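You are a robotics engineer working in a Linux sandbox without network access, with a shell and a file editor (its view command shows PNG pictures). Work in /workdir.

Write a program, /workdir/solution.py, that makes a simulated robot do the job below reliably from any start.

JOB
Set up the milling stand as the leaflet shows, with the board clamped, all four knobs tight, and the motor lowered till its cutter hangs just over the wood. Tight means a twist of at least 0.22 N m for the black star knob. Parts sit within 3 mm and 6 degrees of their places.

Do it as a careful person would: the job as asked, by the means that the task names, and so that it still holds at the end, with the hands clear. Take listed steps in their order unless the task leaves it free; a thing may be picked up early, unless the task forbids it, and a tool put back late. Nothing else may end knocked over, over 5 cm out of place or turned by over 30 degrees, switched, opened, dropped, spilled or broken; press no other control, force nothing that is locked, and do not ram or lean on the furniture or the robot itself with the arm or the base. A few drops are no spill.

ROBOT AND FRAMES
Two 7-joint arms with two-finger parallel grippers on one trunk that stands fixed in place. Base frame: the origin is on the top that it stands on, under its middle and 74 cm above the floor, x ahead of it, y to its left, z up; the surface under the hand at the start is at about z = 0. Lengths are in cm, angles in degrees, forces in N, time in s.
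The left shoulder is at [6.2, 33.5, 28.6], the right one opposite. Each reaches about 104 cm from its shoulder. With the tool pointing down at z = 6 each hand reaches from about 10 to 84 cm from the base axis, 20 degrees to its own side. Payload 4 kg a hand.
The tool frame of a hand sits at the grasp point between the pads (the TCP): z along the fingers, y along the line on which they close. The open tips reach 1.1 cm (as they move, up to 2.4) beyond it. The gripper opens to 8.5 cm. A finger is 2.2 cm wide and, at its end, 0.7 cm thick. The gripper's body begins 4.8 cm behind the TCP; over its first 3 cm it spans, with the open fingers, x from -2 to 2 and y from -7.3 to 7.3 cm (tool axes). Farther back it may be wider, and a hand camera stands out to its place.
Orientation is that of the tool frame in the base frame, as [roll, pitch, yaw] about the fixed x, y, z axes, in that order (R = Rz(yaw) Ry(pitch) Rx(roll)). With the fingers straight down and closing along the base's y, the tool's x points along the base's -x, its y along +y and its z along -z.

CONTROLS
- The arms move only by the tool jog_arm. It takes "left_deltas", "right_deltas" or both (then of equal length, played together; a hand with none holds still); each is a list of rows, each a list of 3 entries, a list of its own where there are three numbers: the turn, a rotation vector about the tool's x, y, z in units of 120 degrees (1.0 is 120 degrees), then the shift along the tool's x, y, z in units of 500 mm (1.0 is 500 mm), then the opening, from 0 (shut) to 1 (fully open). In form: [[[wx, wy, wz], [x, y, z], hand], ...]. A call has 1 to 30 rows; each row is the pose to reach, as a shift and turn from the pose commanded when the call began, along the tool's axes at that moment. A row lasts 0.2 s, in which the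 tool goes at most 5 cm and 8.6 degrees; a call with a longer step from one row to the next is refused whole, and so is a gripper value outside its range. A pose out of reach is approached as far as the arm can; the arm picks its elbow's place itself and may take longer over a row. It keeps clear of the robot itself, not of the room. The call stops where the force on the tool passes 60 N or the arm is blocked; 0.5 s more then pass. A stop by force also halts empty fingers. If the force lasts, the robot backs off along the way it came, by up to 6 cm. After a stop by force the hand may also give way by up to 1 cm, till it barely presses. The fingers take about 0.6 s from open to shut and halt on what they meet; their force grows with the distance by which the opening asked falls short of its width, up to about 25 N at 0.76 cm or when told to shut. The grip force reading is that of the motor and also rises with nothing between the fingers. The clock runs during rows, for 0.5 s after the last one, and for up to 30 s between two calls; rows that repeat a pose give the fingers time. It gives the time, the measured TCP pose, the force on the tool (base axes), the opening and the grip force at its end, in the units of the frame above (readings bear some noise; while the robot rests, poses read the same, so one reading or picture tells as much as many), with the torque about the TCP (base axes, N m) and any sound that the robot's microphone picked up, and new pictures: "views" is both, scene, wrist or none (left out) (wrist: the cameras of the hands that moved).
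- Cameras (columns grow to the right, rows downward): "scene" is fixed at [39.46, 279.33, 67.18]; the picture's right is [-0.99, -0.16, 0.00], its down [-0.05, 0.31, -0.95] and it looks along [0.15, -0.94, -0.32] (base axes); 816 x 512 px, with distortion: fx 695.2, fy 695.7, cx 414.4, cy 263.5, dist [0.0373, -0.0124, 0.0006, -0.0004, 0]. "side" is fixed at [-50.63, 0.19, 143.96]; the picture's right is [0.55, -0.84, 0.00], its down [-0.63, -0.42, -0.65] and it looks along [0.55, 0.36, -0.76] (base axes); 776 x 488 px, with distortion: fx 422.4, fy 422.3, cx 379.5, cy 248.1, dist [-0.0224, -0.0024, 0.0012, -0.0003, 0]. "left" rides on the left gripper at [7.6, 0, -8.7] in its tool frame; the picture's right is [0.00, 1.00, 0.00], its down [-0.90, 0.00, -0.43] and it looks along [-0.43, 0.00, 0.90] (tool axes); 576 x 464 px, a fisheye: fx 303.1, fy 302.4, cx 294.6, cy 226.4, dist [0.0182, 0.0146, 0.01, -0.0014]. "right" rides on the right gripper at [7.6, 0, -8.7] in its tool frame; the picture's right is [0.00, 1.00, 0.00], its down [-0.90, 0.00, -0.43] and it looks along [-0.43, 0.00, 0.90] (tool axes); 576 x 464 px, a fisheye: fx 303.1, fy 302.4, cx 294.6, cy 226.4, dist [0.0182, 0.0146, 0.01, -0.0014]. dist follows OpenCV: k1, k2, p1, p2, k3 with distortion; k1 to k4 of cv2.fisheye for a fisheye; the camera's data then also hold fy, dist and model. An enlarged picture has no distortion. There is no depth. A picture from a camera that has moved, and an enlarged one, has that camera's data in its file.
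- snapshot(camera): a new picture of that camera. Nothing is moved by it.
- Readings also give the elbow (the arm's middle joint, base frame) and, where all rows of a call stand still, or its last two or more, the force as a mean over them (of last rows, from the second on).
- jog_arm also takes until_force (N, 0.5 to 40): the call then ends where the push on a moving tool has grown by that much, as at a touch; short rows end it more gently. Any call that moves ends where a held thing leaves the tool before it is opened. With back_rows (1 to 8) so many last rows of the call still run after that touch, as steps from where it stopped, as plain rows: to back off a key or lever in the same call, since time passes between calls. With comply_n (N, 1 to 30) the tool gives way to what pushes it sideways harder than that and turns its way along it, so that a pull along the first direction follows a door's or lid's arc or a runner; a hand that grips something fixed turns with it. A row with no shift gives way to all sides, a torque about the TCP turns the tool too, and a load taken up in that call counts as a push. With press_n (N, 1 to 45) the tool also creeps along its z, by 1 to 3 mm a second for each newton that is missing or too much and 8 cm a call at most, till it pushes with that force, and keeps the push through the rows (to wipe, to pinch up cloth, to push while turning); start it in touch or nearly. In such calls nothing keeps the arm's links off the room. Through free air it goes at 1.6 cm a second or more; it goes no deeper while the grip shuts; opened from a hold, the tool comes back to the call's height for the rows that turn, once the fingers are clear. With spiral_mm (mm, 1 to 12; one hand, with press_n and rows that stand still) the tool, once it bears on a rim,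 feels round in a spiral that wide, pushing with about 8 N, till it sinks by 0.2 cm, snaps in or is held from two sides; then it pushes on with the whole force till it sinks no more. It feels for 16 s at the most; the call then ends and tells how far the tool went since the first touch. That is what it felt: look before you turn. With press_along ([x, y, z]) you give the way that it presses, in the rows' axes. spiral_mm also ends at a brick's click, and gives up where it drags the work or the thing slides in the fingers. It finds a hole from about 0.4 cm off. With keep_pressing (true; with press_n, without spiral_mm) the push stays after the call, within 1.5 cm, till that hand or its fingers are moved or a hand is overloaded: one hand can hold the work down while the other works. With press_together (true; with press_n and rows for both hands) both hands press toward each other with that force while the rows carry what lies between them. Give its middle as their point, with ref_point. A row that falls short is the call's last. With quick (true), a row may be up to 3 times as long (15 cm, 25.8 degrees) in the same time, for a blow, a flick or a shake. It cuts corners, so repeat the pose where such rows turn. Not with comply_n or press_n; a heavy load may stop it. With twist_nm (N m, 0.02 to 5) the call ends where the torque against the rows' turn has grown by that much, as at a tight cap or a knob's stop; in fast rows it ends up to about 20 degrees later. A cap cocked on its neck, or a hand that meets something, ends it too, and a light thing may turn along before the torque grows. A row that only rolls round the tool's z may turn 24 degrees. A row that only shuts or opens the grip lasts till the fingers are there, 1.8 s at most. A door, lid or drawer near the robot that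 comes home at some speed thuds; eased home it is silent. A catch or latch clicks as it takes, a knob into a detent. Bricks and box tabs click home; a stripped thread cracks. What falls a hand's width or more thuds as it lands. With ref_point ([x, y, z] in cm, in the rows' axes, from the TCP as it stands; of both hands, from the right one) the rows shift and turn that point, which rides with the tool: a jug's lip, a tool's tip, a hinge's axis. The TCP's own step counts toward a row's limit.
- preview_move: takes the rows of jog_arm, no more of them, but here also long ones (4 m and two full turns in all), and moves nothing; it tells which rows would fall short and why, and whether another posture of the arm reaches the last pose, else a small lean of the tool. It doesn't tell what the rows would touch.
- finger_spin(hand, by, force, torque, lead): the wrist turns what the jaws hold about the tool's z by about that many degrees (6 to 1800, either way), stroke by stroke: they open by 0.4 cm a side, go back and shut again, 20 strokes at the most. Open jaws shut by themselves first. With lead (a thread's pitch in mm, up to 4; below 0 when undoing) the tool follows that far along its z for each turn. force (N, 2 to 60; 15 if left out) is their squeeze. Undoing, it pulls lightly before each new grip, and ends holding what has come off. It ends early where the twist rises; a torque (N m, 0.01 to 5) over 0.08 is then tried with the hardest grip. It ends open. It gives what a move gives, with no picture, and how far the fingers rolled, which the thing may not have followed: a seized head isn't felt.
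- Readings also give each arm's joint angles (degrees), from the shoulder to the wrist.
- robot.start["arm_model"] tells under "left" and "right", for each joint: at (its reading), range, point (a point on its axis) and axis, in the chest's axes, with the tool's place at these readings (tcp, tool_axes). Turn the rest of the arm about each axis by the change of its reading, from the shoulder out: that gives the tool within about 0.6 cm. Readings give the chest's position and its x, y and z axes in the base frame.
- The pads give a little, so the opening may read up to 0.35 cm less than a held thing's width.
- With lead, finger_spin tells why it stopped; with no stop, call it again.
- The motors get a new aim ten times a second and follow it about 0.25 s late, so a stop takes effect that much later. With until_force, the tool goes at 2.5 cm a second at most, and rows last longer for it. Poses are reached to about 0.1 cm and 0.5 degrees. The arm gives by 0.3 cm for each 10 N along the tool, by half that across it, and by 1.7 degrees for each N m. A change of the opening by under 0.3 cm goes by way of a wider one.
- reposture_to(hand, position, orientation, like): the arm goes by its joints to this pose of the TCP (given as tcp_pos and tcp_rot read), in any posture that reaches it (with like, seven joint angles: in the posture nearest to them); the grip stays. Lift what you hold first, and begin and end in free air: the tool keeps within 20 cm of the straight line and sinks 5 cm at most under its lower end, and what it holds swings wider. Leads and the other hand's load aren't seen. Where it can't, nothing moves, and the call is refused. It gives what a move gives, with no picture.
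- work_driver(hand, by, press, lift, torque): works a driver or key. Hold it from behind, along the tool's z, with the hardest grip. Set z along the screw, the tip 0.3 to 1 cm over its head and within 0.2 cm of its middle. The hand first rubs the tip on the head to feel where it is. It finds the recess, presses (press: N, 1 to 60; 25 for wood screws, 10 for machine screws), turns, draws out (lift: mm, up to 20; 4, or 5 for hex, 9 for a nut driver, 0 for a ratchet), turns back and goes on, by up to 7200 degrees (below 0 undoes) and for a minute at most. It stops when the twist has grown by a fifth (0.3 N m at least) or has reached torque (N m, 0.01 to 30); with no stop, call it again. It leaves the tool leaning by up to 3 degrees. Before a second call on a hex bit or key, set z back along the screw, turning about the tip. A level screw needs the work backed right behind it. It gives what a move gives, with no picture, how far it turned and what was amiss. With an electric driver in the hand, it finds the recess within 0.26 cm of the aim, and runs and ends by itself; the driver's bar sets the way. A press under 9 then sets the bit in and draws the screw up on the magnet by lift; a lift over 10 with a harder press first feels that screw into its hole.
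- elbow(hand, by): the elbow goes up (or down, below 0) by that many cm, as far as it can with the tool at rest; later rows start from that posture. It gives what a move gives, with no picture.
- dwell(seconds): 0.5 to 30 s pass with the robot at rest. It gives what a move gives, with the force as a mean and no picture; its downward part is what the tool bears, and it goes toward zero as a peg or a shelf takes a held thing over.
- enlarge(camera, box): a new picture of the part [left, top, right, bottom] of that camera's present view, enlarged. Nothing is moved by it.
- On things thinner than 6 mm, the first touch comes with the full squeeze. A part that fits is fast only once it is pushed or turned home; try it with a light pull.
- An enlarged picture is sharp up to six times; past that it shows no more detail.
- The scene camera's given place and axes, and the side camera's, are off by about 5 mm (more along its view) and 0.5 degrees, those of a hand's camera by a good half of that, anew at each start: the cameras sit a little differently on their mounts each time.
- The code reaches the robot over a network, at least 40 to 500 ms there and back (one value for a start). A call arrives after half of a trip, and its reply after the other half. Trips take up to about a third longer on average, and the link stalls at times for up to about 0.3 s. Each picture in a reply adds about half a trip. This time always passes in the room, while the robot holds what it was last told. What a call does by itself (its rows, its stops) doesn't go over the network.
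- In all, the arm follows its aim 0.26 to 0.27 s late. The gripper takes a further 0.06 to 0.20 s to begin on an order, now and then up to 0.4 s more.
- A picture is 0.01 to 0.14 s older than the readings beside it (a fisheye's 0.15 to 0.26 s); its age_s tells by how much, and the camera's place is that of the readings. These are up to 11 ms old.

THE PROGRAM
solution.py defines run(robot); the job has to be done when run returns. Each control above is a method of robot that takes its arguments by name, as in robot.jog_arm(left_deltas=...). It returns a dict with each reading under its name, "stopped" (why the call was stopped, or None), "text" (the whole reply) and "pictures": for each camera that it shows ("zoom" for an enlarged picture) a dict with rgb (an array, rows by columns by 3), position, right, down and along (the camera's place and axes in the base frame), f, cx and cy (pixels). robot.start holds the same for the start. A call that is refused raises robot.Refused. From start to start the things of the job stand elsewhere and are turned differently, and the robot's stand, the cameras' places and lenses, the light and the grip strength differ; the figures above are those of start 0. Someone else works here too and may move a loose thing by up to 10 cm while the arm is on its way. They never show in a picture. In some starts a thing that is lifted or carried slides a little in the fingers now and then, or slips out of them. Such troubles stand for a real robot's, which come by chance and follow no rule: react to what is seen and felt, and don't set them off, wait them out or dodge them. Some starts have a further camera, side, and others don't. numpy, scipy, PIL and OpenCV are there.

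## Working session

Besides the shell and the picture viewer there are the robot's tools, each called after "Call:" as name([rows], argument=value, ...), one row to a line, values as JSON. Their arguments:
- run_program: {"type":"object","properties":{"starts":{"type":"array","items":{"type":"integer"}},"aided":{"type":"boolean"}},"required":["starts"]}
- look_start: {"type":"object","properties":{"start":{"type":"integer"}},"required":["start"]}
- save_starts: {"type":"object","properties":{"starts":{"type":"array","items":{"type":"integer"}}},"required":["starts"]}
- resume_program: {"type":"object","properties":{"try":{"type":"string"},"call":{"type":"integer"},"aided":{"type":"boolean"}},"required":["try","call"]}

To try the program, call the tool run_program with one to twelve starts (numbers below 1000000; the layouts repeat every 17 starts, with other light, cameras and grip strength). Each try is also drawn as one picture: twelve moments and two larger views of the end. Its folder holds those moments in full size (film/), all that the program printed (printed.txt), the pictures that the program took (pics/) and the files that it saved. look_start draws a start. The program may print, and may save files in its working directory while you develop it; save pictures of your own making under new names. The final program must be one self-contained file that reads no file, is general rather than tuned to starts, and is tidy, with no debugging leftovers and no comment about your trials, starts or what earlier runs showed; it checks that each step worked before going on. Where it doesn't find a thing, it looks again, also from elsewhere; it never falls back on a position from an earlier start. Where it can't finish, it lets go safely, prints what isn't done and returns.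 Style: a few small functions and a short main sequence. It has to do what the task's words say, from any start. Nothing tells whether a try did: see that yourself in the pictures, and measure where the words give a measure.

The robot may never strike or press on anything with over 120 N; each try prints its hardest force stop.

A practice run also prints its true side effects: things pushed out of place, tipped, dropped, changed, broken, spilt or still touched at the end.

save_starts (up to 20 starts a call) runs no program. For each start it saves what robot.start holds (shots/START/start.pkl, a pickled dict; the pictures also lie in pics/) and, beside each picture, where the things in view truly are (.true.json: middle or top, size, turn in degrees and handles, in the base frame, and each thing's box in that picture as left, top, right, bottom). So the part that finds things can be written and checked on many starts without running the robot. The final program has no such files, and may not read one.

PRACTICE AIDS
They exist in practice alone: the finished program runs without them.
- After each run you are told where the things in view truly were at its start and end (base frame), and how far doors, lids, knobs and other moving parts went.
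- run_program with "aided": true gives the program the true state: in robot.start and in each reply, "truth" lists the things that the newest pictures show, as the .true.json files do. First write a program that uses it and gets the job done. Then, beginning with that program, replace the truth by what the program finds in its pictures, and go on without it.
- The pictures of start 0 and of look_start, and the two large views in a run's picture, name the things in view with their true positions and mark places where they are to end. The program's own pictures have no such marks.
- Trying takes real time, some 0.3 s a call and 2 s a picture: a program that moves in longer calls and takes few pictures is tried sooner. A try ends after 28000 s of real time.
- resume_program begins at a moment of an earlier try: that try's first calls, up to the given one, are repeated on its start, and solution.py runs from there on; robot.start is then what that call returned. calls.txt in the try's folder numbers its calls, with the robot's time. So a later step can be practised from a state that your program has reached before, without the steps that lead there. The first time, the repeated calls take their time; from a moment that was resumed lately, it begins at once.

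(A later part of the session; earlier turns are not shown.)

View /workdir/runs/013_start12/film.png

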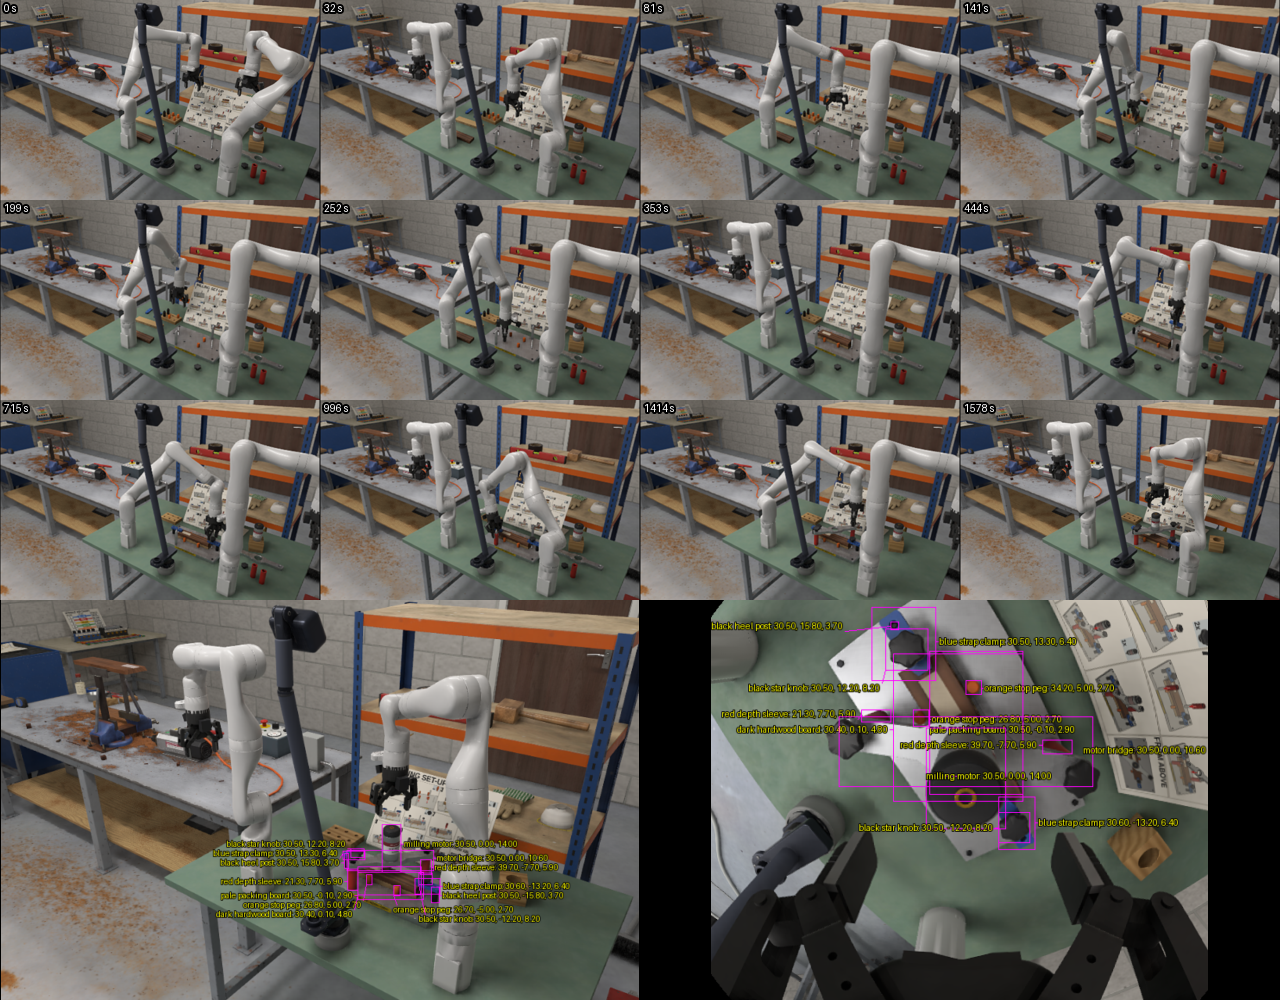

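```bash
cd /workdir/dev; cat build.sh; cat src/1_geometry.py src/2_parts.py
```

```text
#!/bin/bash
cd /workdir/dev; cat src/*.py > sol.py
if [ "$1" = clean ]; then cp sol.py ../solution.py; else cat sol.py hook.py $1 > ../solution.py; fi
python3 -m pyflakes sol.py 2>/dev/null; python3 -c "import ast;ast.parse(open('/workdir/solution.py').read())"; wc -l sol.py
"""Sets up the milling stand in the leaflet's order, with both arms and their hand cameras.

Lengths are in cm and angles in degrees. A pose is a 4x4 matrix, a solid a cloud of the corners of a convex body.
"""
from collections import namedtuple
from functools import lru_cache

import cv2
import numpy as np
from numpy.linalg import inv, norm
from scipy import ndimage
from scipy.sparse.csgraph import dijkstra
from scipy.spatial import ConvexHull
from scipy.spatial.transform import Rotation

X, Y, Z = np.eye(3)


class Mishap(Exception):
    """A move did not turn out as planned."""


# ---------------------------------------------------------------- geometry

def pose(shift=(0, 0, 0), turn=(0, 0, 0)):
    """A pose, or a stack of them, from a shift and a rotation vector."""
    shift, turn = np.broadcast_arrays(np.asarray(shift, float), np.asarray(turn, float))
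    T = np.zeros(shift.shape[:-1] + (4, 4))
    T[..., :3, :3] = Rotation.from_rotvec(np.radians(turn).reshape(-1, 3)).as_matrix().reshape(T[..., :3, :3].shape)
    T[..., :3, 3], T[..., 3, 3] = shift, 1
    return T


def turned(axis, angles):
    return pose(turn=np.multiply.outer(angles, axis))


def raised(T, height):
    return pose(np.multiply.outer(height, Z)) @ T


def product(*stacks):
    """Every way to chain one pose from each stack."""
    result = np.eye(4)
    for stack in stacks:
        result = result.reshape(-1, 1, 4, 4) @ np.reshape(stack, (-1, 4, 4))
    return result.reshape(-1, 4, 4)


def apply(T, points):
    return points @ T[..., :3, :3].swapaxes(-1, -2) + T[..., None, :3, 3]


def lean(T):
    """The angle between a pose's z axis and straight up."""
    return np.degrees(np.arccos(np.clip(T[..., 2, 2], -1, 1)))


def ring(radius, z, x=0, y=0, corners=24):
    a = np.linspace(0, 2 * np.pi, corners, endpoint=False)
    return np.stack([x + radius * np.cos(a), y + radius * np.sin(a), z + 0 * a], 1)


def lathe(*profile, x=0, y=0):
    return np.vstack([ring(radius, z, x, y) for radius, z in profile])


def rod(radius, low, high, x=0, y=0):
    return lathe((radius, low), (radius, high), x=x, y=y)


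def slab(half_outline, low, high):
    """A flat solid that is mirrored in y."""
    return np.array([(x, side * y, z) for x, y in half_outline for side in (1, -1) for z in (low, high)], float)


def box(length, width, low, high, x=0):
    return slab([(x - length / 2, width / 2), (x + length / 2, width / 2)], low, high)


def dots(solids, step):
    """Points that fill the solids, about a step apart."""
    result = list(solids)
    for solid in solids:
        t = np.linspace(0, 1, int(np.ptp(solid, axis=0).max() / step) + 2)[:, None, None, None]
        points = (solid[:, None] * t + solid * (1 - t)).reshape(-1, 3)
        result.append(points[np.unique(np.round(points / step) @ (1, 1e3, 1e6), return_index=True)[1]])
    return np.vstack(result)


def gap(solid, points):
    """How far each point lies outside a solid."""
    faces = np.unique(ConvexHull(solid).equations.round(4), axis=0)
    return (points @ faces[:, :3].T + faces[:, 3]).max(-1)


# ---------------------------------------------------------------- the gripper

DOWN = turned(X, 180)
PALM = np.vstack([box(1.8, 4, -5.6, -4.8), box(4.2, 4.6, -8.5, -5.6), box(4.2, 8.6, -10, -8.5)])
WRIST = [slab([(3, 1), (7.2, 1.6), (9.9, 1.6)], -11.8, -8.1), box(2.4, 3.2, -12.3, -8.2, x=-4.4),
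         box(4.5, 9, -17.5, -13.5, x=5.8), lathe((3.8, -9.8), (4.7, -18), (4.7, -36))[::2]]


def fingertip(opening):
    """How far the tips reach beyond the TCP."""
    return np.sqrt(5.715 ** 2 - (opening / 2 - .6) ** 2) - 3.286


def jaws(opening):
    """The solids of both fingers, their links and the palm, in the tool frame."""
    y, z = opening / 2, fingertip(opening)
    finger = [(y, z), (y + .7, z), (y + 1.3, z - .6), (y + 1.3, z - 3.8), (y, z - 3.8)]
    link = [(y + .3, z - 3.7), (y + 1.3, z - 3.5), (y + 3.1, z - 4.5), (7, -7.6), (7, -10), (.6, -10), (.6, -7.5)]
    return [np.array([(x, side * a, b) for a, b in outline for x in (-half, half)])
            for outline, half in ((finger, 1.1), (link, 2)) for side in (1, -1)] + [PALM]


@lru_cache
def gripper(opening):
    """Points that fill the whole hand, in the tool frame."""
    solids = jaws(opening)
    return np.vstack([dots(solids[:2], .7), dots(solids[2:], 1.6), dots(WRIST, 2.6)])


# ---------------------------------------------------------------- the parts

Grip = namedtuple('Grip', 'tool width cost')


class Kind:
    """A sort of thing: what it looks like, how it can lie, how it can be held and how it goes in.

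    marks: outlines of holes and labels on its top.  every: the turn about z after which it looks the same,
    or 0 if it faces the robot.
    flips: it is the same upside down.  rests: leans, other than upright, in which it can lie.
    sides: (heading, width, half length, low, high) of the faces to grip, and spots: (x, z) of places on them.
    lead: how far above its seat it begins to engage.  spigot: it stands in a hole, with its origin at the rim.
    """

    def __init__(self, name, colours, solids, marks=(), every=360, flips=False, rests=(), sides=(), spots=(), lead=0):
        self.name, self.colours, self.solids, self.marks = name, colours.split(), solids, list(marks)
        self.every, self.sides, self.spots, self.lead = every, sides, spots, lead
        corners = np.vstack(solids)
        self.middle, self.size = (corners.min(0) + corners.max(0)) / 2, np.ptp(corners, axis=0).max()
        self.spigot = int(corners[:, 2].min() < 0)
        over = [np.eye(4)] + [pose(2 * self.middle[2] * Z) @ DOWN] * flips
        self.likes = product(turned(Z, np.arange(0, 360, every or 360)), over)
        self.rests = [np.eye(4)] + [raised(T, -apply(T, corners)[:, 2].min()) for T in turned(X, np.array(rests))]

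    @lru_cache
    def points(self):
        return dots(self.solids, 1)

    @lru_cache
    def grips(self):
        """All firm grips in which nothing but the pads touches the part, as tool poses in the part's frame."""
        found = []
        for number, (heading, width, half, low, high) in enumerate(self.sides):
            face = np.stack(np.meshgrid(np.linspace(-half, half, 60), 0, np.linspace(low, high, 25)), -1).reshape(-1, 3)
            tools = product(pose([(x, 0, z) for x, z in self.spots]), turned(Y, np.arange(0, 360, 15)), DOWN,
                            turned(Z, np.array([0, 180])), raised(np.eye(4), np.array([-.3, 0, .3, .7, 1.2, 2])))
            on_pad = (abs(apply(inv(tools), face) + 1.85 * Z) < (1.1, 1, 1.85)).all(-1)
            areas = on_pad.mean(1) * 2 * half * (high - low)
            tools = turned(Z, heading) @ tools @ pose(-fingertip(width) * Z)
            body = apply(inv(tools), self.points())
            room = np.min([gap(solid, body).min(1) for solid in jaws(width)[2:] + WRIST], 0)
            off_middle = norm(np.cross(self.middle - tools[:, :3, 3], tools[:, :3, 2]), axis=1)
            costs = 2 / np.clip(areas, .1, 2.5) + off_middle / 3 + 3 * number
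            found += [Grip(tools[i], width, costs[i]) for i in np.flatnonzero((areas > .85) & (room > .4))]
        return found


STAR = np.linspace(0, 2 * np.pi, 48, endpoint=False)
KNOB_HEAD = np.vstack([ring(scale * (1.865 + .145 * np.cos(6 * STAR)), z, corners=48)
                       for scale, z in ((1, 1.39), (1, 2.17), (.91, 2.45))])
PEG_HOLES = [(x, y) for y in (-5, 5) for x in (3.7, -3.7)]
HEEL_HOLES = [(0, -15.8), (0, 15.8)]
STUDS = [(0, -12.2), (0, 12.2)]
COLUMNS = [(-9.19, 7.71), (9.19, -7.71)]
ALONG_BOARD = [(x, .7) for x in np.arange(-7.5, 8, 2.5)]
LABEL = np.array([(-8.85, -1.22, 2), (-3, -1.22, 2), (-3, 1.22, 2), (-8.85, 1.22, 2)])

PLATE = Kind('base plate', 'grey',
             [box(22, 38, 0, 2)] + [rod(.4, 2, 8.1, *at) for at in STUDS]
             + [rod(radius, 2, top, *at) for at in COLUMNS for radius, top in ((.8, 11.2), (.4, 12.7))],
             marks=[ring(.71, 2, *at) for at in PEG_HOLES + HEEL_HOLES], every=180)
BOLTS = [(x, y) for x in (-9.5, 9.5) for y in (-17.5, 17.5)]
FITTINGS = Kind('columns, studs and bolts', 'black', PLATE.solids[1:] + [rod(.7, 2, 2.4, *at) for at in BOLTS])
LEAFLET = Kind('leaflet', 'grey', [np.array([(x, y, z) for x, z in ((0, 0), (13.1, 28.1), (18.5, 0)) for y in (-21, 21)])],
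               every=0)
RACK = Kind('rack', 'pale', [box(13.6, 8.6, 0, 2.4)], every=180)
BLOCK = Kind('motor block', 'pale', [box(8, 8, 0, 6.8)], every=90)
PEG = Kind('stop peg', 'orange', [lathe((.9, 0), (.9, 2.36), (.68, 2.7)), lathe((.6, 0), (.6, -1.2), (.45, -1.4))],
           every=15, rests=(90, 180, 0), sides=[(0, 1.8, .35, 0, 2.4)], spots=[(0, 1.2), (0, 1.9)], lead=1.4)
POST = Kind('heel post', 'black grey pale', [rod(1, 0, 3.8), lathe((.4, 3.8), (.4, 4.6), (.2, 4.8)),
                                   lathe((.6, 0), (.6, -1.2), (.45, -1.4))],
            every=15, rests=(90, 0), sides=[(0, 2, .35, 0, 3.8)], spots=[(0, 1.9), (0, 2.9)], lead=1.4)
PALE = Kind('packing board', 'pale', [box(22, 5.5, 0, 1.8)], every=180, flips=True, rests=(90,),
            sides=[(0, 5.5, 10, 0, 1.8)], spots=ALONG_BOARD, lead=2.7)
DARK = Kind('hardwood board', 'dark', [slab([(2.75, 10.3), (-2.75, 11)], 0, 2)[:, [1, 0, 2]]],
            marks=[LABEL], rests=(90, 180), sides=[(0, 5.5, 10, 0, 2)], spots=ALONG_BOARD, lead=.9)
STRAP = Kind('strap clamp', 'blue', [slab([(-3, .8), (-1.65, 1.3), (4.75, 1.3), (5, 1.05)], 0, 1.2)],
             flips=True, rests=(90,), sides=[(0, 2.6, 3.5, 0, 1.2)], spots=[(1.2, .6)], lead=2.3)
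KNOB = Kind('star knob', 'black grey', [KNOB_HEAD, rod(.95, 0, 1.39)], every=60, rests=(58, 180),
            sides=[(0, 3.45, 1.1, 1.39, 2.2), (90, 4, .8, 1.39, 2.2)], spots=[(0, 1.8)], lead=.4)
SLEEVE = Kind('depth sleeve', 'red dark', [rod(1.4, 0, 7.8)], every=15, flips=True, rests=(90,),
              sides=[(0, 2.8, .35, 0, 7.8)], spots=[(0, 4.5), (0, 6.3)], lead=10.7)
BRIDGE = Kind('motor bridge', 'grey', [slab([(-13.8, 1.3), (-13.4, 1.7), (13.4, 1.7), (13.8, 1.3)], 0, 1.6),
                                       slab([(-4.83, 1.7), (-2.88, 2.9), (2.88, 2.9), (4.83, 1.7)], 0, 1.6)],
              every=180, flips=True, sides=[(0, 5.8, 2.8, 0, 1.6)], spots=[(0, .6)], lead=2.9)
MOTOR = Kind('milling motor', 'grey black red', [lathe((2.6, 0), (2.6, 10), (2.3, 10.3)),
                                                 lathe((2.2, 0), (2.2, -1.7), (1.7, -2.2)), rod(.9, -3.5, -2.2),
                                                 rod(.3, -5.2, -3.5)],
             every=15, rests=(90, 180), sides=[(0, 5.2, .35, 0, 10)], spots=[(0, 4), (0, 6), (0, 8)], lead=5.2)
TABLE = Kind('table', 'table', [box(76, 123, -1, 0)])
ARM_BASE = Kind('arm base', 'grey black', [rod(4.8, 0, 70)])
SHELF = Kind('shelf', '', [box(18, 190, 0, 90)])
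UNSEEN = Kind('what is not yet seen', '', [box(30, 190, 0, 31, x=62), box(80, 190, 0, 17, x=40)])
TRUNK = Kind('trunk', 'grey black', [rod(4.9, 0, 6), box(16, 7, 0, 12, x=-2), rod(4, 0, 60, x=-3)])


def seats(kind, places, z, headings=(0, 0, 0, 0)):
    return [(kind, pose((x, y, z), heading * Z)) for (x, y), heading in zip(places, headings)]


# The leaflet's steps, with the seats in the plate's frame. A knob's seat is where its thread takes hold.
STEPS = (seats(PEG, PEG_HOLES, 2) + seats(PALE, [(0, 0)], 2, [-90]) + seats(DARK, [(0, 0)], 3.8, [-90])
         + seats(POST, HEEL_HOLES, 2) + seats(STRAP, STUDS, 5.8, [-90, 90]) + seats(KNOB, STUDS, 7.75)
         + seats(SLEEVE, COLUMNS, 2) + seats(BRIDGE, [(0, 0)], 9.8, [-40]) + seats(KNOB, COLUMNS, 12.35)
         + seats(MOTOR, [(0, 0)], 11.4))


class Thing:
    """One thing on the bench. Its pose is None while it is lost or in a hand."""

    def __init__(self, kind, T=None, fixed=False):
        self.kind, self.pose, self.fixed = kind, T, fixed

    def middle(self):
        return apply(self.pose, self.kind.middle[None])[0]

    def solids(self):
        return [apply(self.pose, solid) for solid in self.kind.solids]


CELL, CORNER, CELLS = .2, np.array([-20, -100]), (550, 1000)


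def cells(points):
    return tuple(np.clip((points[..., i] - CORNER[i]) / CELL + .5, 0, CELLS[i] - 1).astype(int) for i in (0, 1))


@lru_cache(1000)
def footprint(corners):
    """The cells under a solid, given as bytes, and its height over them."""
    solid = np.frombuffer(corners).reshape(-1, 3)
    area = tuple(slice(index.min(), index.max() + 1) for index in cells(solid))
    faces = np.unique(ConvexHull(solid).equations.round(4), axis=0) + (0, 0, 1e-5, 0)
    z = -((np.dstack(np.mgrid[area]) * CELL + CORNER) @ faces[:, :2].T + faces[:, 3]) / faces[:, 2]
    top, bottom = z[..., faces[:, 2] > 0].min(-1), z[..., faces[:, 2] < 0].max(-1)
    return area, top * (top > bottom)


class Relief:
    """The height of the given things over each cell of the bench."""

    def __init__(self, things):
        self.map = np.zeros(CELLS, np.float32)
        for area, top in (footprint(solid.tobytes()) for thing in things for solid in thing.solids()):
            self.map[area] = np.maximum(self.map[area], top)
        self.grown = {0: self.map}

    def under(self, points, margin=0):
        """The greatest height within a margin of each point."""
        if margin not in self.grown:
            side = 2 * round(margin / CELL) + 1
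            self.grown[margin] = cv2.dilate(self.map, cv2.getStructuringElement(cv2.MORPH_ELLIPSE, (side, side)))
        return self.grown[margin][cells(points)]

    def clearance(self, points, margin):
        return (points[..., 2] - self.under(points, margin)).min(-1)
```

```bash
cd /workdir/dev; cat src/3_vision.py src/4_hand.py
```

```text
# ---------------------------------------------------------------- vision

# Colours as log(red / green), log(blue / green) in white light. Black is told from grey by its brightness.
COLOURS = dict(table=(-.15, -.135), grey=(0, 0), paper=(.04, -.11), pale=(.18, -.33), dark=(.25, -.15),
               orange=(.65, -.75), red=(1.1, -.17), blue=(-.36, .48))
Match = namedtuple('Match', 'score shown pose')


def chroma(rgb):
    logs = np.log(rgb + 4.)
    return logs[..., ::2] - logs[..., 1:2]


def light_tint(rgb):
    """The colour cast of a camera, from the green of the table."""
    colours = chroma(cv2.GaussianBlur(rgb, (0, 0), 2))
    return np.median(colours[(colours.sum(-1) < -.17) & (colours[..., 0] < -.04)], 0) - COLOURS['table']


def camera_pose(picture):
    axes = np.stack([picture[axis] for axis in ('right', 'down', 'along')], 1)
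    return pose(picture['position'], Rotation.from_matrix(axes).as_rotvec(degrees=True))


def sample(image, pixels):
    return cv2.remap(image, pixels.astype(np.float32), None, cv2.INTER_LINEAR, borderValue=[np.nan] * 4)


class View:
    """An enlarged picture from a hand's camera, with its pixels sorted by colour."""

    def __init__(self, hand, picture):
        self.hand, self.jaws = hand, [apply(hand.at, solid) for solid in jaws(hand.opening)]
        self.focal, self.centre = picture['f'], np.array([picture['cx'], picture['cy']]) - .5
        self.nominal = camera_pose(picture)
        self.rgb = cv2.GaussianBlur(picture['rgb'].astype(np.float32), (0, 0), .8)
        nearest = norm((chroma(self.rgb) - hand.tint)[..., None, :] - list(COLOURS.values()), axis=-1).argmin(-1)
        self.colours = {name: nearest == number for number, name in enumerate(COLOURS)}
        light, table = self.rgb.max(2), self.colours['table']
        dim = .88 * np.median(light[table]) if table.mean() > .1 else 85
        self.colours['grey'] |= self.colours['paper']
        black = self.colours['grey'] & (light < dim) | (light < .3 * dim)
        self.colours = {name: where & ~black for name, where in self.colours.items()} | dict(black=black)

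    def camera(self):
        return self.nominal @ self.hand.mount

    def project(self, points):
        """The pixels of points that are given in the camera's frame."""
        return np.clip(self.centre + self.focal * points[..., :2] / np.maximum(points[..., 2:], .3), -1e5, 1e5)

    def pixels(self, points):
        return self.project(apply(inv(self.camera()), points))

    def cover(self, solids, margin):
        """The pixels that the solids cover when they are swollen by a margin."""
        mask = np.zeros(self.rgb.shape[:2], np.uint8)
        for solid in (apply(inv(self.camera()), solid) for solid in solids):
            front, behind = solid[solid[:, 2] > 1], solid[solid[:, 2] <= 1, None]
            cuts = behind + (front - behind) * (1 - behind[..., 2:]) / (front - behind)[..., 2:]
            if len(front):
                hull = cv2.convexHull(self.project(np.vstack([front, *cuts])).astype(np.int32))
                cv2.fillConvexPoly(mask, hull, 1)
                cv2.polylines(mask, [hull], True, 1, int(2 + 2 * margin * self.focal / norm(solid.mean(0))))
        return mask > 0

    def evidence(self, kind, known):
        """The picture with a fourth layer: 1 for the kind's colour, 0 where a known thing explains that, else -1."""
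        def taken_by(colour):
            return self.cover([solid for thing in known if colour in thing.kind.colours[:2]
                               for solid in thing.solids()], .3)

        image, on_table = np.dstack([self.rgb, self.colours['black'] - np.float32(1)]), taken_by('table')
        for colour in kind.colours:
            image[self.colours[colour], 3] = (on_table & ~taken_by(colour))[self.colours[colour]]
        image[self.cover(self.jaws, .12)] = np.nan
        return image


def outline(view, kind, T):
    """Points on a kind's silhouette and marks, their outward normals in the picture, and which are on marks."""
    flats = [view.project(apply(T, solid)) for solid in kind.solids]
    loops = [solid[cv2.convexHull(flat.astype(np.float32), returnPoints=False)[:, 0]]
             for solid, flat in zip(kind.solids, flats)]
    loops += [mark for mark in kind.marks if T[:3, 2] @ T[:3, 3] < 0]
    sides = []
    for loop in loops:
        loop = np.vstack([loop, loop[:1]])
        flat = view.project(apply(T, loop))
        lengths = norm(np.diff(flat, axis=0), axis=1) + 1e-9
        normals = np.diff(flat, axis=0)[:, ::-1] * (1, -1) / lengths[:, None]
        sides.append((loop, lengths, normals, (flat[1:] * normals).sum(1)))
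    step, rows = max(sum(side[1].sum() for side in sides) / 130, 1.5), []
    for number, (loop, lengths, normals, _) in enumerate(sides):
        at = np.interp(np.arange(step / 2, lengths.sum(), step), np.r_[0, lengths.cumsum()], np.arange(len(loop)))
        i, part = at.astype(int), (at % 1)[:, None]
        points = loop[i] * (1 - part) + loop[i + 1] * part
        flat, is_mark = view.project(apply(T, points)), np.full(len(i), number >= len(flats))
        free = [(flat @ side[2].T - side[3]).max(1) > 1 for n, side in enumerate(sides[:len(flats)]) if n != number]
        rows.append(np.c_[points, normals[i], is_mark][is_mark | np.all(free, 0)])
    rows = np.vstack(rows)
    return rows[:, :3], rows[:, 3:5], rows[:, 5] > 0


def edges(view, image, kind, T, reach, relief):
    """Looks across the outline for the kind's edge, as far as reach.

    Returns a row (point, normal, pixel of the edge, pixels to a unit of error) for each edge that is found,
    and for each visible point how well the colours beside it agree with the outline, and how well they could.
    """
    camera = view.camera()
    points, normals, is_mark = outline(view, kind, inv(camera) @ T)
    seen, places = apply(inv(camera) @ T, points), apply(T, points)
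    if len(points) == 0 or seen[:, 2].min() < 1:
        return np.zeros((0, 8)), np.zeros((0, 2))
    pixels, step = view.project(seen), np.maximum(reach * view.focal / seen[:, 2:] / 9, .7)
    strip = sample(image, pixels[:, None] + (np.arange(-13, 14) * step)[..., None] * normals[:, None])
    rays = (camera[:3, 3] - places) / norm(seen, axis=1, keepdims=True)
    sight = places[:, None] + np.arange(.3, 12, .7)[:, None] * rays[:, None]
    visible = np.isfinite(strip[:, 13, 3]) & (relief.clearance(sight, 0) > -.3)
    contrast = np.nan_to_num(norm(strip[:, 2:, :3] - strip[:, :-2, :3], axis=2))
    means = ndimage.uniform_filter1d(np.nan_to_num(strip[..., 3]), 3, axis=1)
    inner, outer, offsets = means[:, 1:20], means[:, 7:26], np.arange(-9, 10)
    response = np.sqrt(contrast[:, 3:22]) * (inner - outer + .5 * (inner > -.5)) * np.exp(-offsets ** 2 / 120)
    best, rows = response.argmax(1), np.arange(len(points))
    before, peak, after = (contrast[rows, best + shift] for shift in (2, 3, 4))
    offset = offsets[best] + np.clip((after - before) / np.maximum(4 * peak - 2 * before - 2 * after, 1e-3), -1, 1)
    found = np.c_[points, normals, pixels + offset[:, None] * step * normals, step]
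    agreement, telling = (inner - outer)[:, 9] / 2, abs(np.nan_to_num(strip[:, [9, 10, 11, 15, 16, 17], 3])).mean(1)
    votes = np.c_[np.where(is_mark, 3 * agreement - telling, agreement), telling]
    return found[visible & (response.max(1) > 1.8)], votes[visible]


def fit(kind, images, relief, place, spread, reaches):
    """The numbers, of about the given spread, for which place(numbers, view) lays the outline on the edges."""
    x, spread = np.zeros(len(spread)), np.array(spread, float)
    for reach in reaches:
        found = {view: edges(view, image, kind, place(x * spread, view), reach, relief)[0]
                 for view, image in images.items()}

        def misfit(numbers):
            errors = [(view.pixels(apply(place(numbers * spread, view), rows[:, :3])) - rows[:, 5:7])
                      * rows[:, 3:5] / rows[:, 7:] for view, rows in found.items()]
            return np.vstack(errors).sum(1)

        errors, change = misfit(x), np.zeros(len(x))
        slopes = np.stack([(misfit(x + nudge) - errors) * 100 if free else 0 * errors
                           for nudge, free in zip(np.eye(len(x)) / 100, spread)], 1)
        for width in (8, 4, 2, 1):
            weighted = slopes.T / (1 + ((errors + slopes @ change) / width) ** 2) / 6
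            change = -np.linalg.solve(weighted @ slopes + np.eye(len(x)), weighted @ errors + x)
        x = x + change
    return x * spread


def align(kind, T, images, relief, spread, reaches, axes=np.eye(4)):
    """Shifts and turns a pose, along the given axes, onto the edges. The score is about 1 for a perfect match."""
    pivot = pose(apply(T, kind.middle[None])[0] - axes[:3, 3]) @ axes

    def place(x, view=None):
        return pivot @ pose(x[:3], x[3:]) @ inv(pivot) @ T

    T_fit = place(fit(kind, images, relief, place, spread, reaches))
    votes, most = sum(edges(view, image, kind, T_fit, .5, relief)[1].sum(0) for view, image in images.items())
    needed = min(40, 8 * kind.size)
    return Match(votes / max(most, needed), most >= needed, T_fit)


def hunches(kind, rest, images, relief):
    """The spots where the pictures show most of a kind's colour, as (strength, point under it)."""
    floor = np.dstack(np.mgrid[-5:70:.6, -90:90:.6])
    floor = np.dstack([floor, relief.under(floor)])
    top = min(apply(rest, kind.solids[0])[:, 2].max(), 10)
    votes = np.array([sample(image, view.pixels(floor + height * Z))[..., 3]
                      for view, image in images.items() for height in (top, top / 2)])
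    weights = np.isfinite(votes) / np.repeat([norm(floor - view.camera()[:3, 3], axis=2) / 30 for view in images], 2, 0) ** 4
    votes = np.clip(np.nansum(votes * weights, 0) / (weights.sum(0) + .1), 0, 1)
    scale = min(np.median(np.ptp(apply(rest, kind.solids[0]), axis=0)[:2]) / 1.8, 13)
    blobs = -ndimage.gaussian_laplace(votes, scale) * scale ** 2
    peaks = (blobs == ndimage.maximum_filter(blobs, 5)) & (blobs > .04)
    return sorted(zip(blobs[peaks], floor[peaks]), key=lambda hunch: -hunch[0])


def best_views(images, point, count):
    """Those of the images that show a point largest."""
    def scale(view):
        shown = np.isfinite(sample(images[view], view.pixels(point + ring(1.5, 0, corners=6))[None])).mean()
        return shown ** 2 * view.focal / norm(view.nominal[:3, 3] - point)

    return {view: images[view] for view in sorted(images, key=scale, reverse=True)[:count]}


def search(kind, views, known, tumbled):
    """The best match for a thing of a kind that is none of the known things: upright, or lying in any way."""
    relief, images = Relief(known), {view: view.evidence(kind, known) for view in views}
    level, askew = (kind.size, kind.size, 0, 0, 0, 40), (kind.size, kind.size, 2, 20, 20, 40)
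    reaches, best = np.geomspace(max(kind.size / 3.5, 1.5), .3, 6), Match(0, False, None)
    spots = [(strength, spot, rest) for rest in kind.rests[:None if tumbled else 1]
             for strength, spot in hunches(kind, rest, images, relief)[:5]]
    for _, spot, rest in sorted(spots, key=lambda row: -row[0]):
        near, more = (best_views(images, spot + kind.middle[2] * Z, count) for count in (3, 3 + int(kind.size / 6)))
        headings = turned(Z, np.arange(0, 360 if lean(rest) % 180 else kind.every or 1, 30))
        guesses = product(pose(spot), headings, pose(-apply(rest, kind.middle[None])[0] * (1, 1, 0)) @ rest)
        rough = sorted((align(kind, T, near, relief, level, reaches[:4]) for T in guesses), key=lambda m: -m.score)
        for spread, handicap in [(level, 0), (askew, .1)][:1 + tumbled]:
            for match in (align(kind, guess.pose, more, relief, spread, reaches[1:]) for guess in rough[:3]):
                best = max(best, match._replace(score=match.score - handicap), key=lambda m: m.score)
        if best.score > .8:
            break
    return best


# ---------------------------------------------------------------- the arms

UPPER_ARM, FOREARM, HAND_LENGTH = 42.08, 31.43, 31
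JOINT_LOW, JOINT_HIGH = np.array([(-150, -115, -1, 24, -90, -110, -162), (150, 115, 1, 143, 90, 110, 162)])
OPEN, SLACK, HOVER = 8.5, 1.4, 8
PARKED = np.array([75, 0, 0, 95, 0, 85, 0])


class Hand:
    """One arm with its gripper and camera. at: where the tool is.  aim: where it was last told to be."""

    def __init__(self, robot, name, side):
        self.robot, self.name, self.side = robot, name, side
        self.shoulder, self.signs = np.array([6, 33 * side, 28.6]), np.array([-side, 1, side, 1, side, 1, side])
        self.part, self.hold, self.width, self.asked, self.parked = None, None, 0, OPEN, False
        self.read(robot.start)
        self.aim, self.lens = self.at, robot.start['pictures'][name]
        self.tint, self.mount, self.offset = light_tint(self.lens['rgb']), np.eye(4), np.eye(4)

    def joints(self, T):
        """The joint angles, elbow up, that put the tool at T."""
        x, y, z = np.moveaxis(T[..., :3, 3] - HAND_LENGTH * T[..., :3, 2] - self.shoulder, -1, 0)
        elbow = np.arccos(np.clip((x * x + y * y + z * z - UPPER_ARM ** 2 - FOREARM ** 2) / (2 * UPPER_ARM * FOREARM), -1, 1))
        lift = np.arctan2(np.hypot(x, y), z) - np.arctan2(FOREARM * np.sin(elbow), UPPER_ARM + FOREARM * np.cos(elbow))
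        swing, lift, elbow = np.degrees([np.arctan2(y, x), lift, elbow])
        R = turned(Y, -lift - elbow) @ turned(Z, -swing) @ T @ turned(Z, 180)
        twist = np.degrees(np.arctan(R[..., 1, 2] / (R[..., 0, 2] + 1e-9)))
        R = turned(Z, -twist) @ R
        bend, roll = np.degrees([np.arctan2(R[..., 0, 2], R[..., 2, 2]), np.arctan2(R[..., 1, 0], R[..., 1, 1])])
        return np.stack([swing, lift, 0 * lift, elbow, twist, bend, roll], -1)

    def tool_at(self, joints):
        T = pose(self.shoulder)
        for axis, length, angle in zip((Z, Y, Z, Y, Z, Y, Z), (0, UPPER_ARM, 0, FOREARM, 0, HAND_LENGTH, 0), joints.T):
            T = T @ turned(axis, angle) @ pose(length * Z)
        return T @ turned(Z, 180)

    def strain(self, T):
        """How awkward a tool pose is for this arm; infinite if it cannot take it."""
        q = self.joints(T)
        cost = (q[..., 4] / 70) ** 2 + (q[..., 6] / 160) ** 2 + ((q[..., 3] - 90) / 55) ** 4
        return np.where(((q > JOINT_LOW) & (q < JOINT_HIGH)).all(-1), cost, np.inf)

    def within_reach(self, T):
        """T, drawn in toward the shoulder if it is too far."""
        wrist = T[:3, 3] - HAND_LENGTH * T[:3, 2] - self.shoulder
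        return pose(wrist * (1, 1, 0) * min(0, np.sqrt(max(72.3 ** 2 - wrist[2] ** 2, 1)) / norm(wrist[:2]) - 1)) @ T

    def read(self, reply):
        turn = Rotation.from_euler('xyz', reply[self.name + '_tcp_rot'], degrees=True).as_rotvec(degrees=True)
        self.at, self.opening = pose(reply[self.name + '_tcp_pos'], turn), reply[self.name + '_opening']
        if self.part and self.opening < self.width - .7:
            name, self.part, self.aim = self.part.kind.name, None, self.at
            raise Mishap(f'the {name} slipped out of the fingers')

    def move(self, T=None, opening=None, rest=0, **options):
        """Goes in a straight line; tells whether something stopped the tool on its way."""
        T, self.asked = self.aim if T is None else T, self.asked if opening is None else opening
        change = inv(self.aim) @ T
        shift, turn = change[:3, 3], Rotation.from_matrix(change[:3, :3]).as_rotvec(degrees=True)
        count = int(max(norm(shift) / 3, norm(turn) / 6)) + 1
        rows = [[list(turn * part / 120), list(shift * part / 50), self.asked / OPEN]
                for part in np.minimum(np.arange(1, count + rest + 1) / count, 1)]
        reply = self.robot.jog_arm(**{self.name + '_deltas': rows}, views='none', **options)
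        self.read(reply)
        if 'press_n' in options or reply['stopped'] and 'until_force' not in options:
            self.aim = self.at
        elif reply['stopped']:
            part = np.clip((inv(self.aim) @ self.at)[:3, 3] @ shift / (shift @ shift), 0, 1)
            self.aim = self.aim @ pose(shift * part, turn * part)
        else:
            self.aim = T
        return bool(reply['stopped'])

    def travel(self, T, relief):
        """Rises just enough for the hand and its load to clear everything, swings across and comes down to T."""
        points = gripper(round(self.opening))
        if self.part:
            points = np.vstack([points, apply(self.hold, self.part.kind.points())])
        for height in np.arange(min(self.aim[2, 3], T[2, 3]), 55):
            start, end = (self.within_reach(raised(P, max(height - P[2, 3], 0))) for P in (self.aim, T))
            path = self.tool_at(np.linspace(self.joints(start), self.joints(end), 50))
            if relief.clearance(apply(path, points), 1.2).min() > 1.5:
                break
        else:
            raise Mishap('there is no free way')
        self.parked = False
        if not np.allclose(start, self.aim) and self.move(start):
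            raise Mishap('the arm was stopped')
        reply = self.robot.reposture_to(hand=self.name, position=list(end[:3, 3]), like=list(self.joints(end) * self.signs),
                                        orientation=list(Rotation.from_matrix(end[:3, :3]).as_euler('xyz', degrees=True)))
        self.read(reply)
        self.aim = self.at if reply['stopped'] else end
        if reply['stopped'] or not np.allclose(end, T) and self.move(T):
            raise Mishap('the arm was stopped')

    def park(self, relief):
        if not self.parked:
            self.travel(self.tool_at(PARKED * (self.side, 1, 1, 1, 1, 1, 1)), relief)
            self.parked = True

    def let_go(self):
        """Eases the fingers, rises clear and opens fully."""
        self.part = None
        self.move(opening=min(self.opening + 1.2, OPEN), rest=3)
        self.move(self.within_reach(raised(self.aim, HOVER)))
        self.move(opening=OPEN, rest=2)

    def look(self):
        height, width = self.lens['rgb'].shape[:2]
        reply = self.robot.enlarge(camera=self.name, box=[(width - height) // 2, 0, (width + height) // 2, height])
        return View(self, reply['pictures']['zoom'])
```

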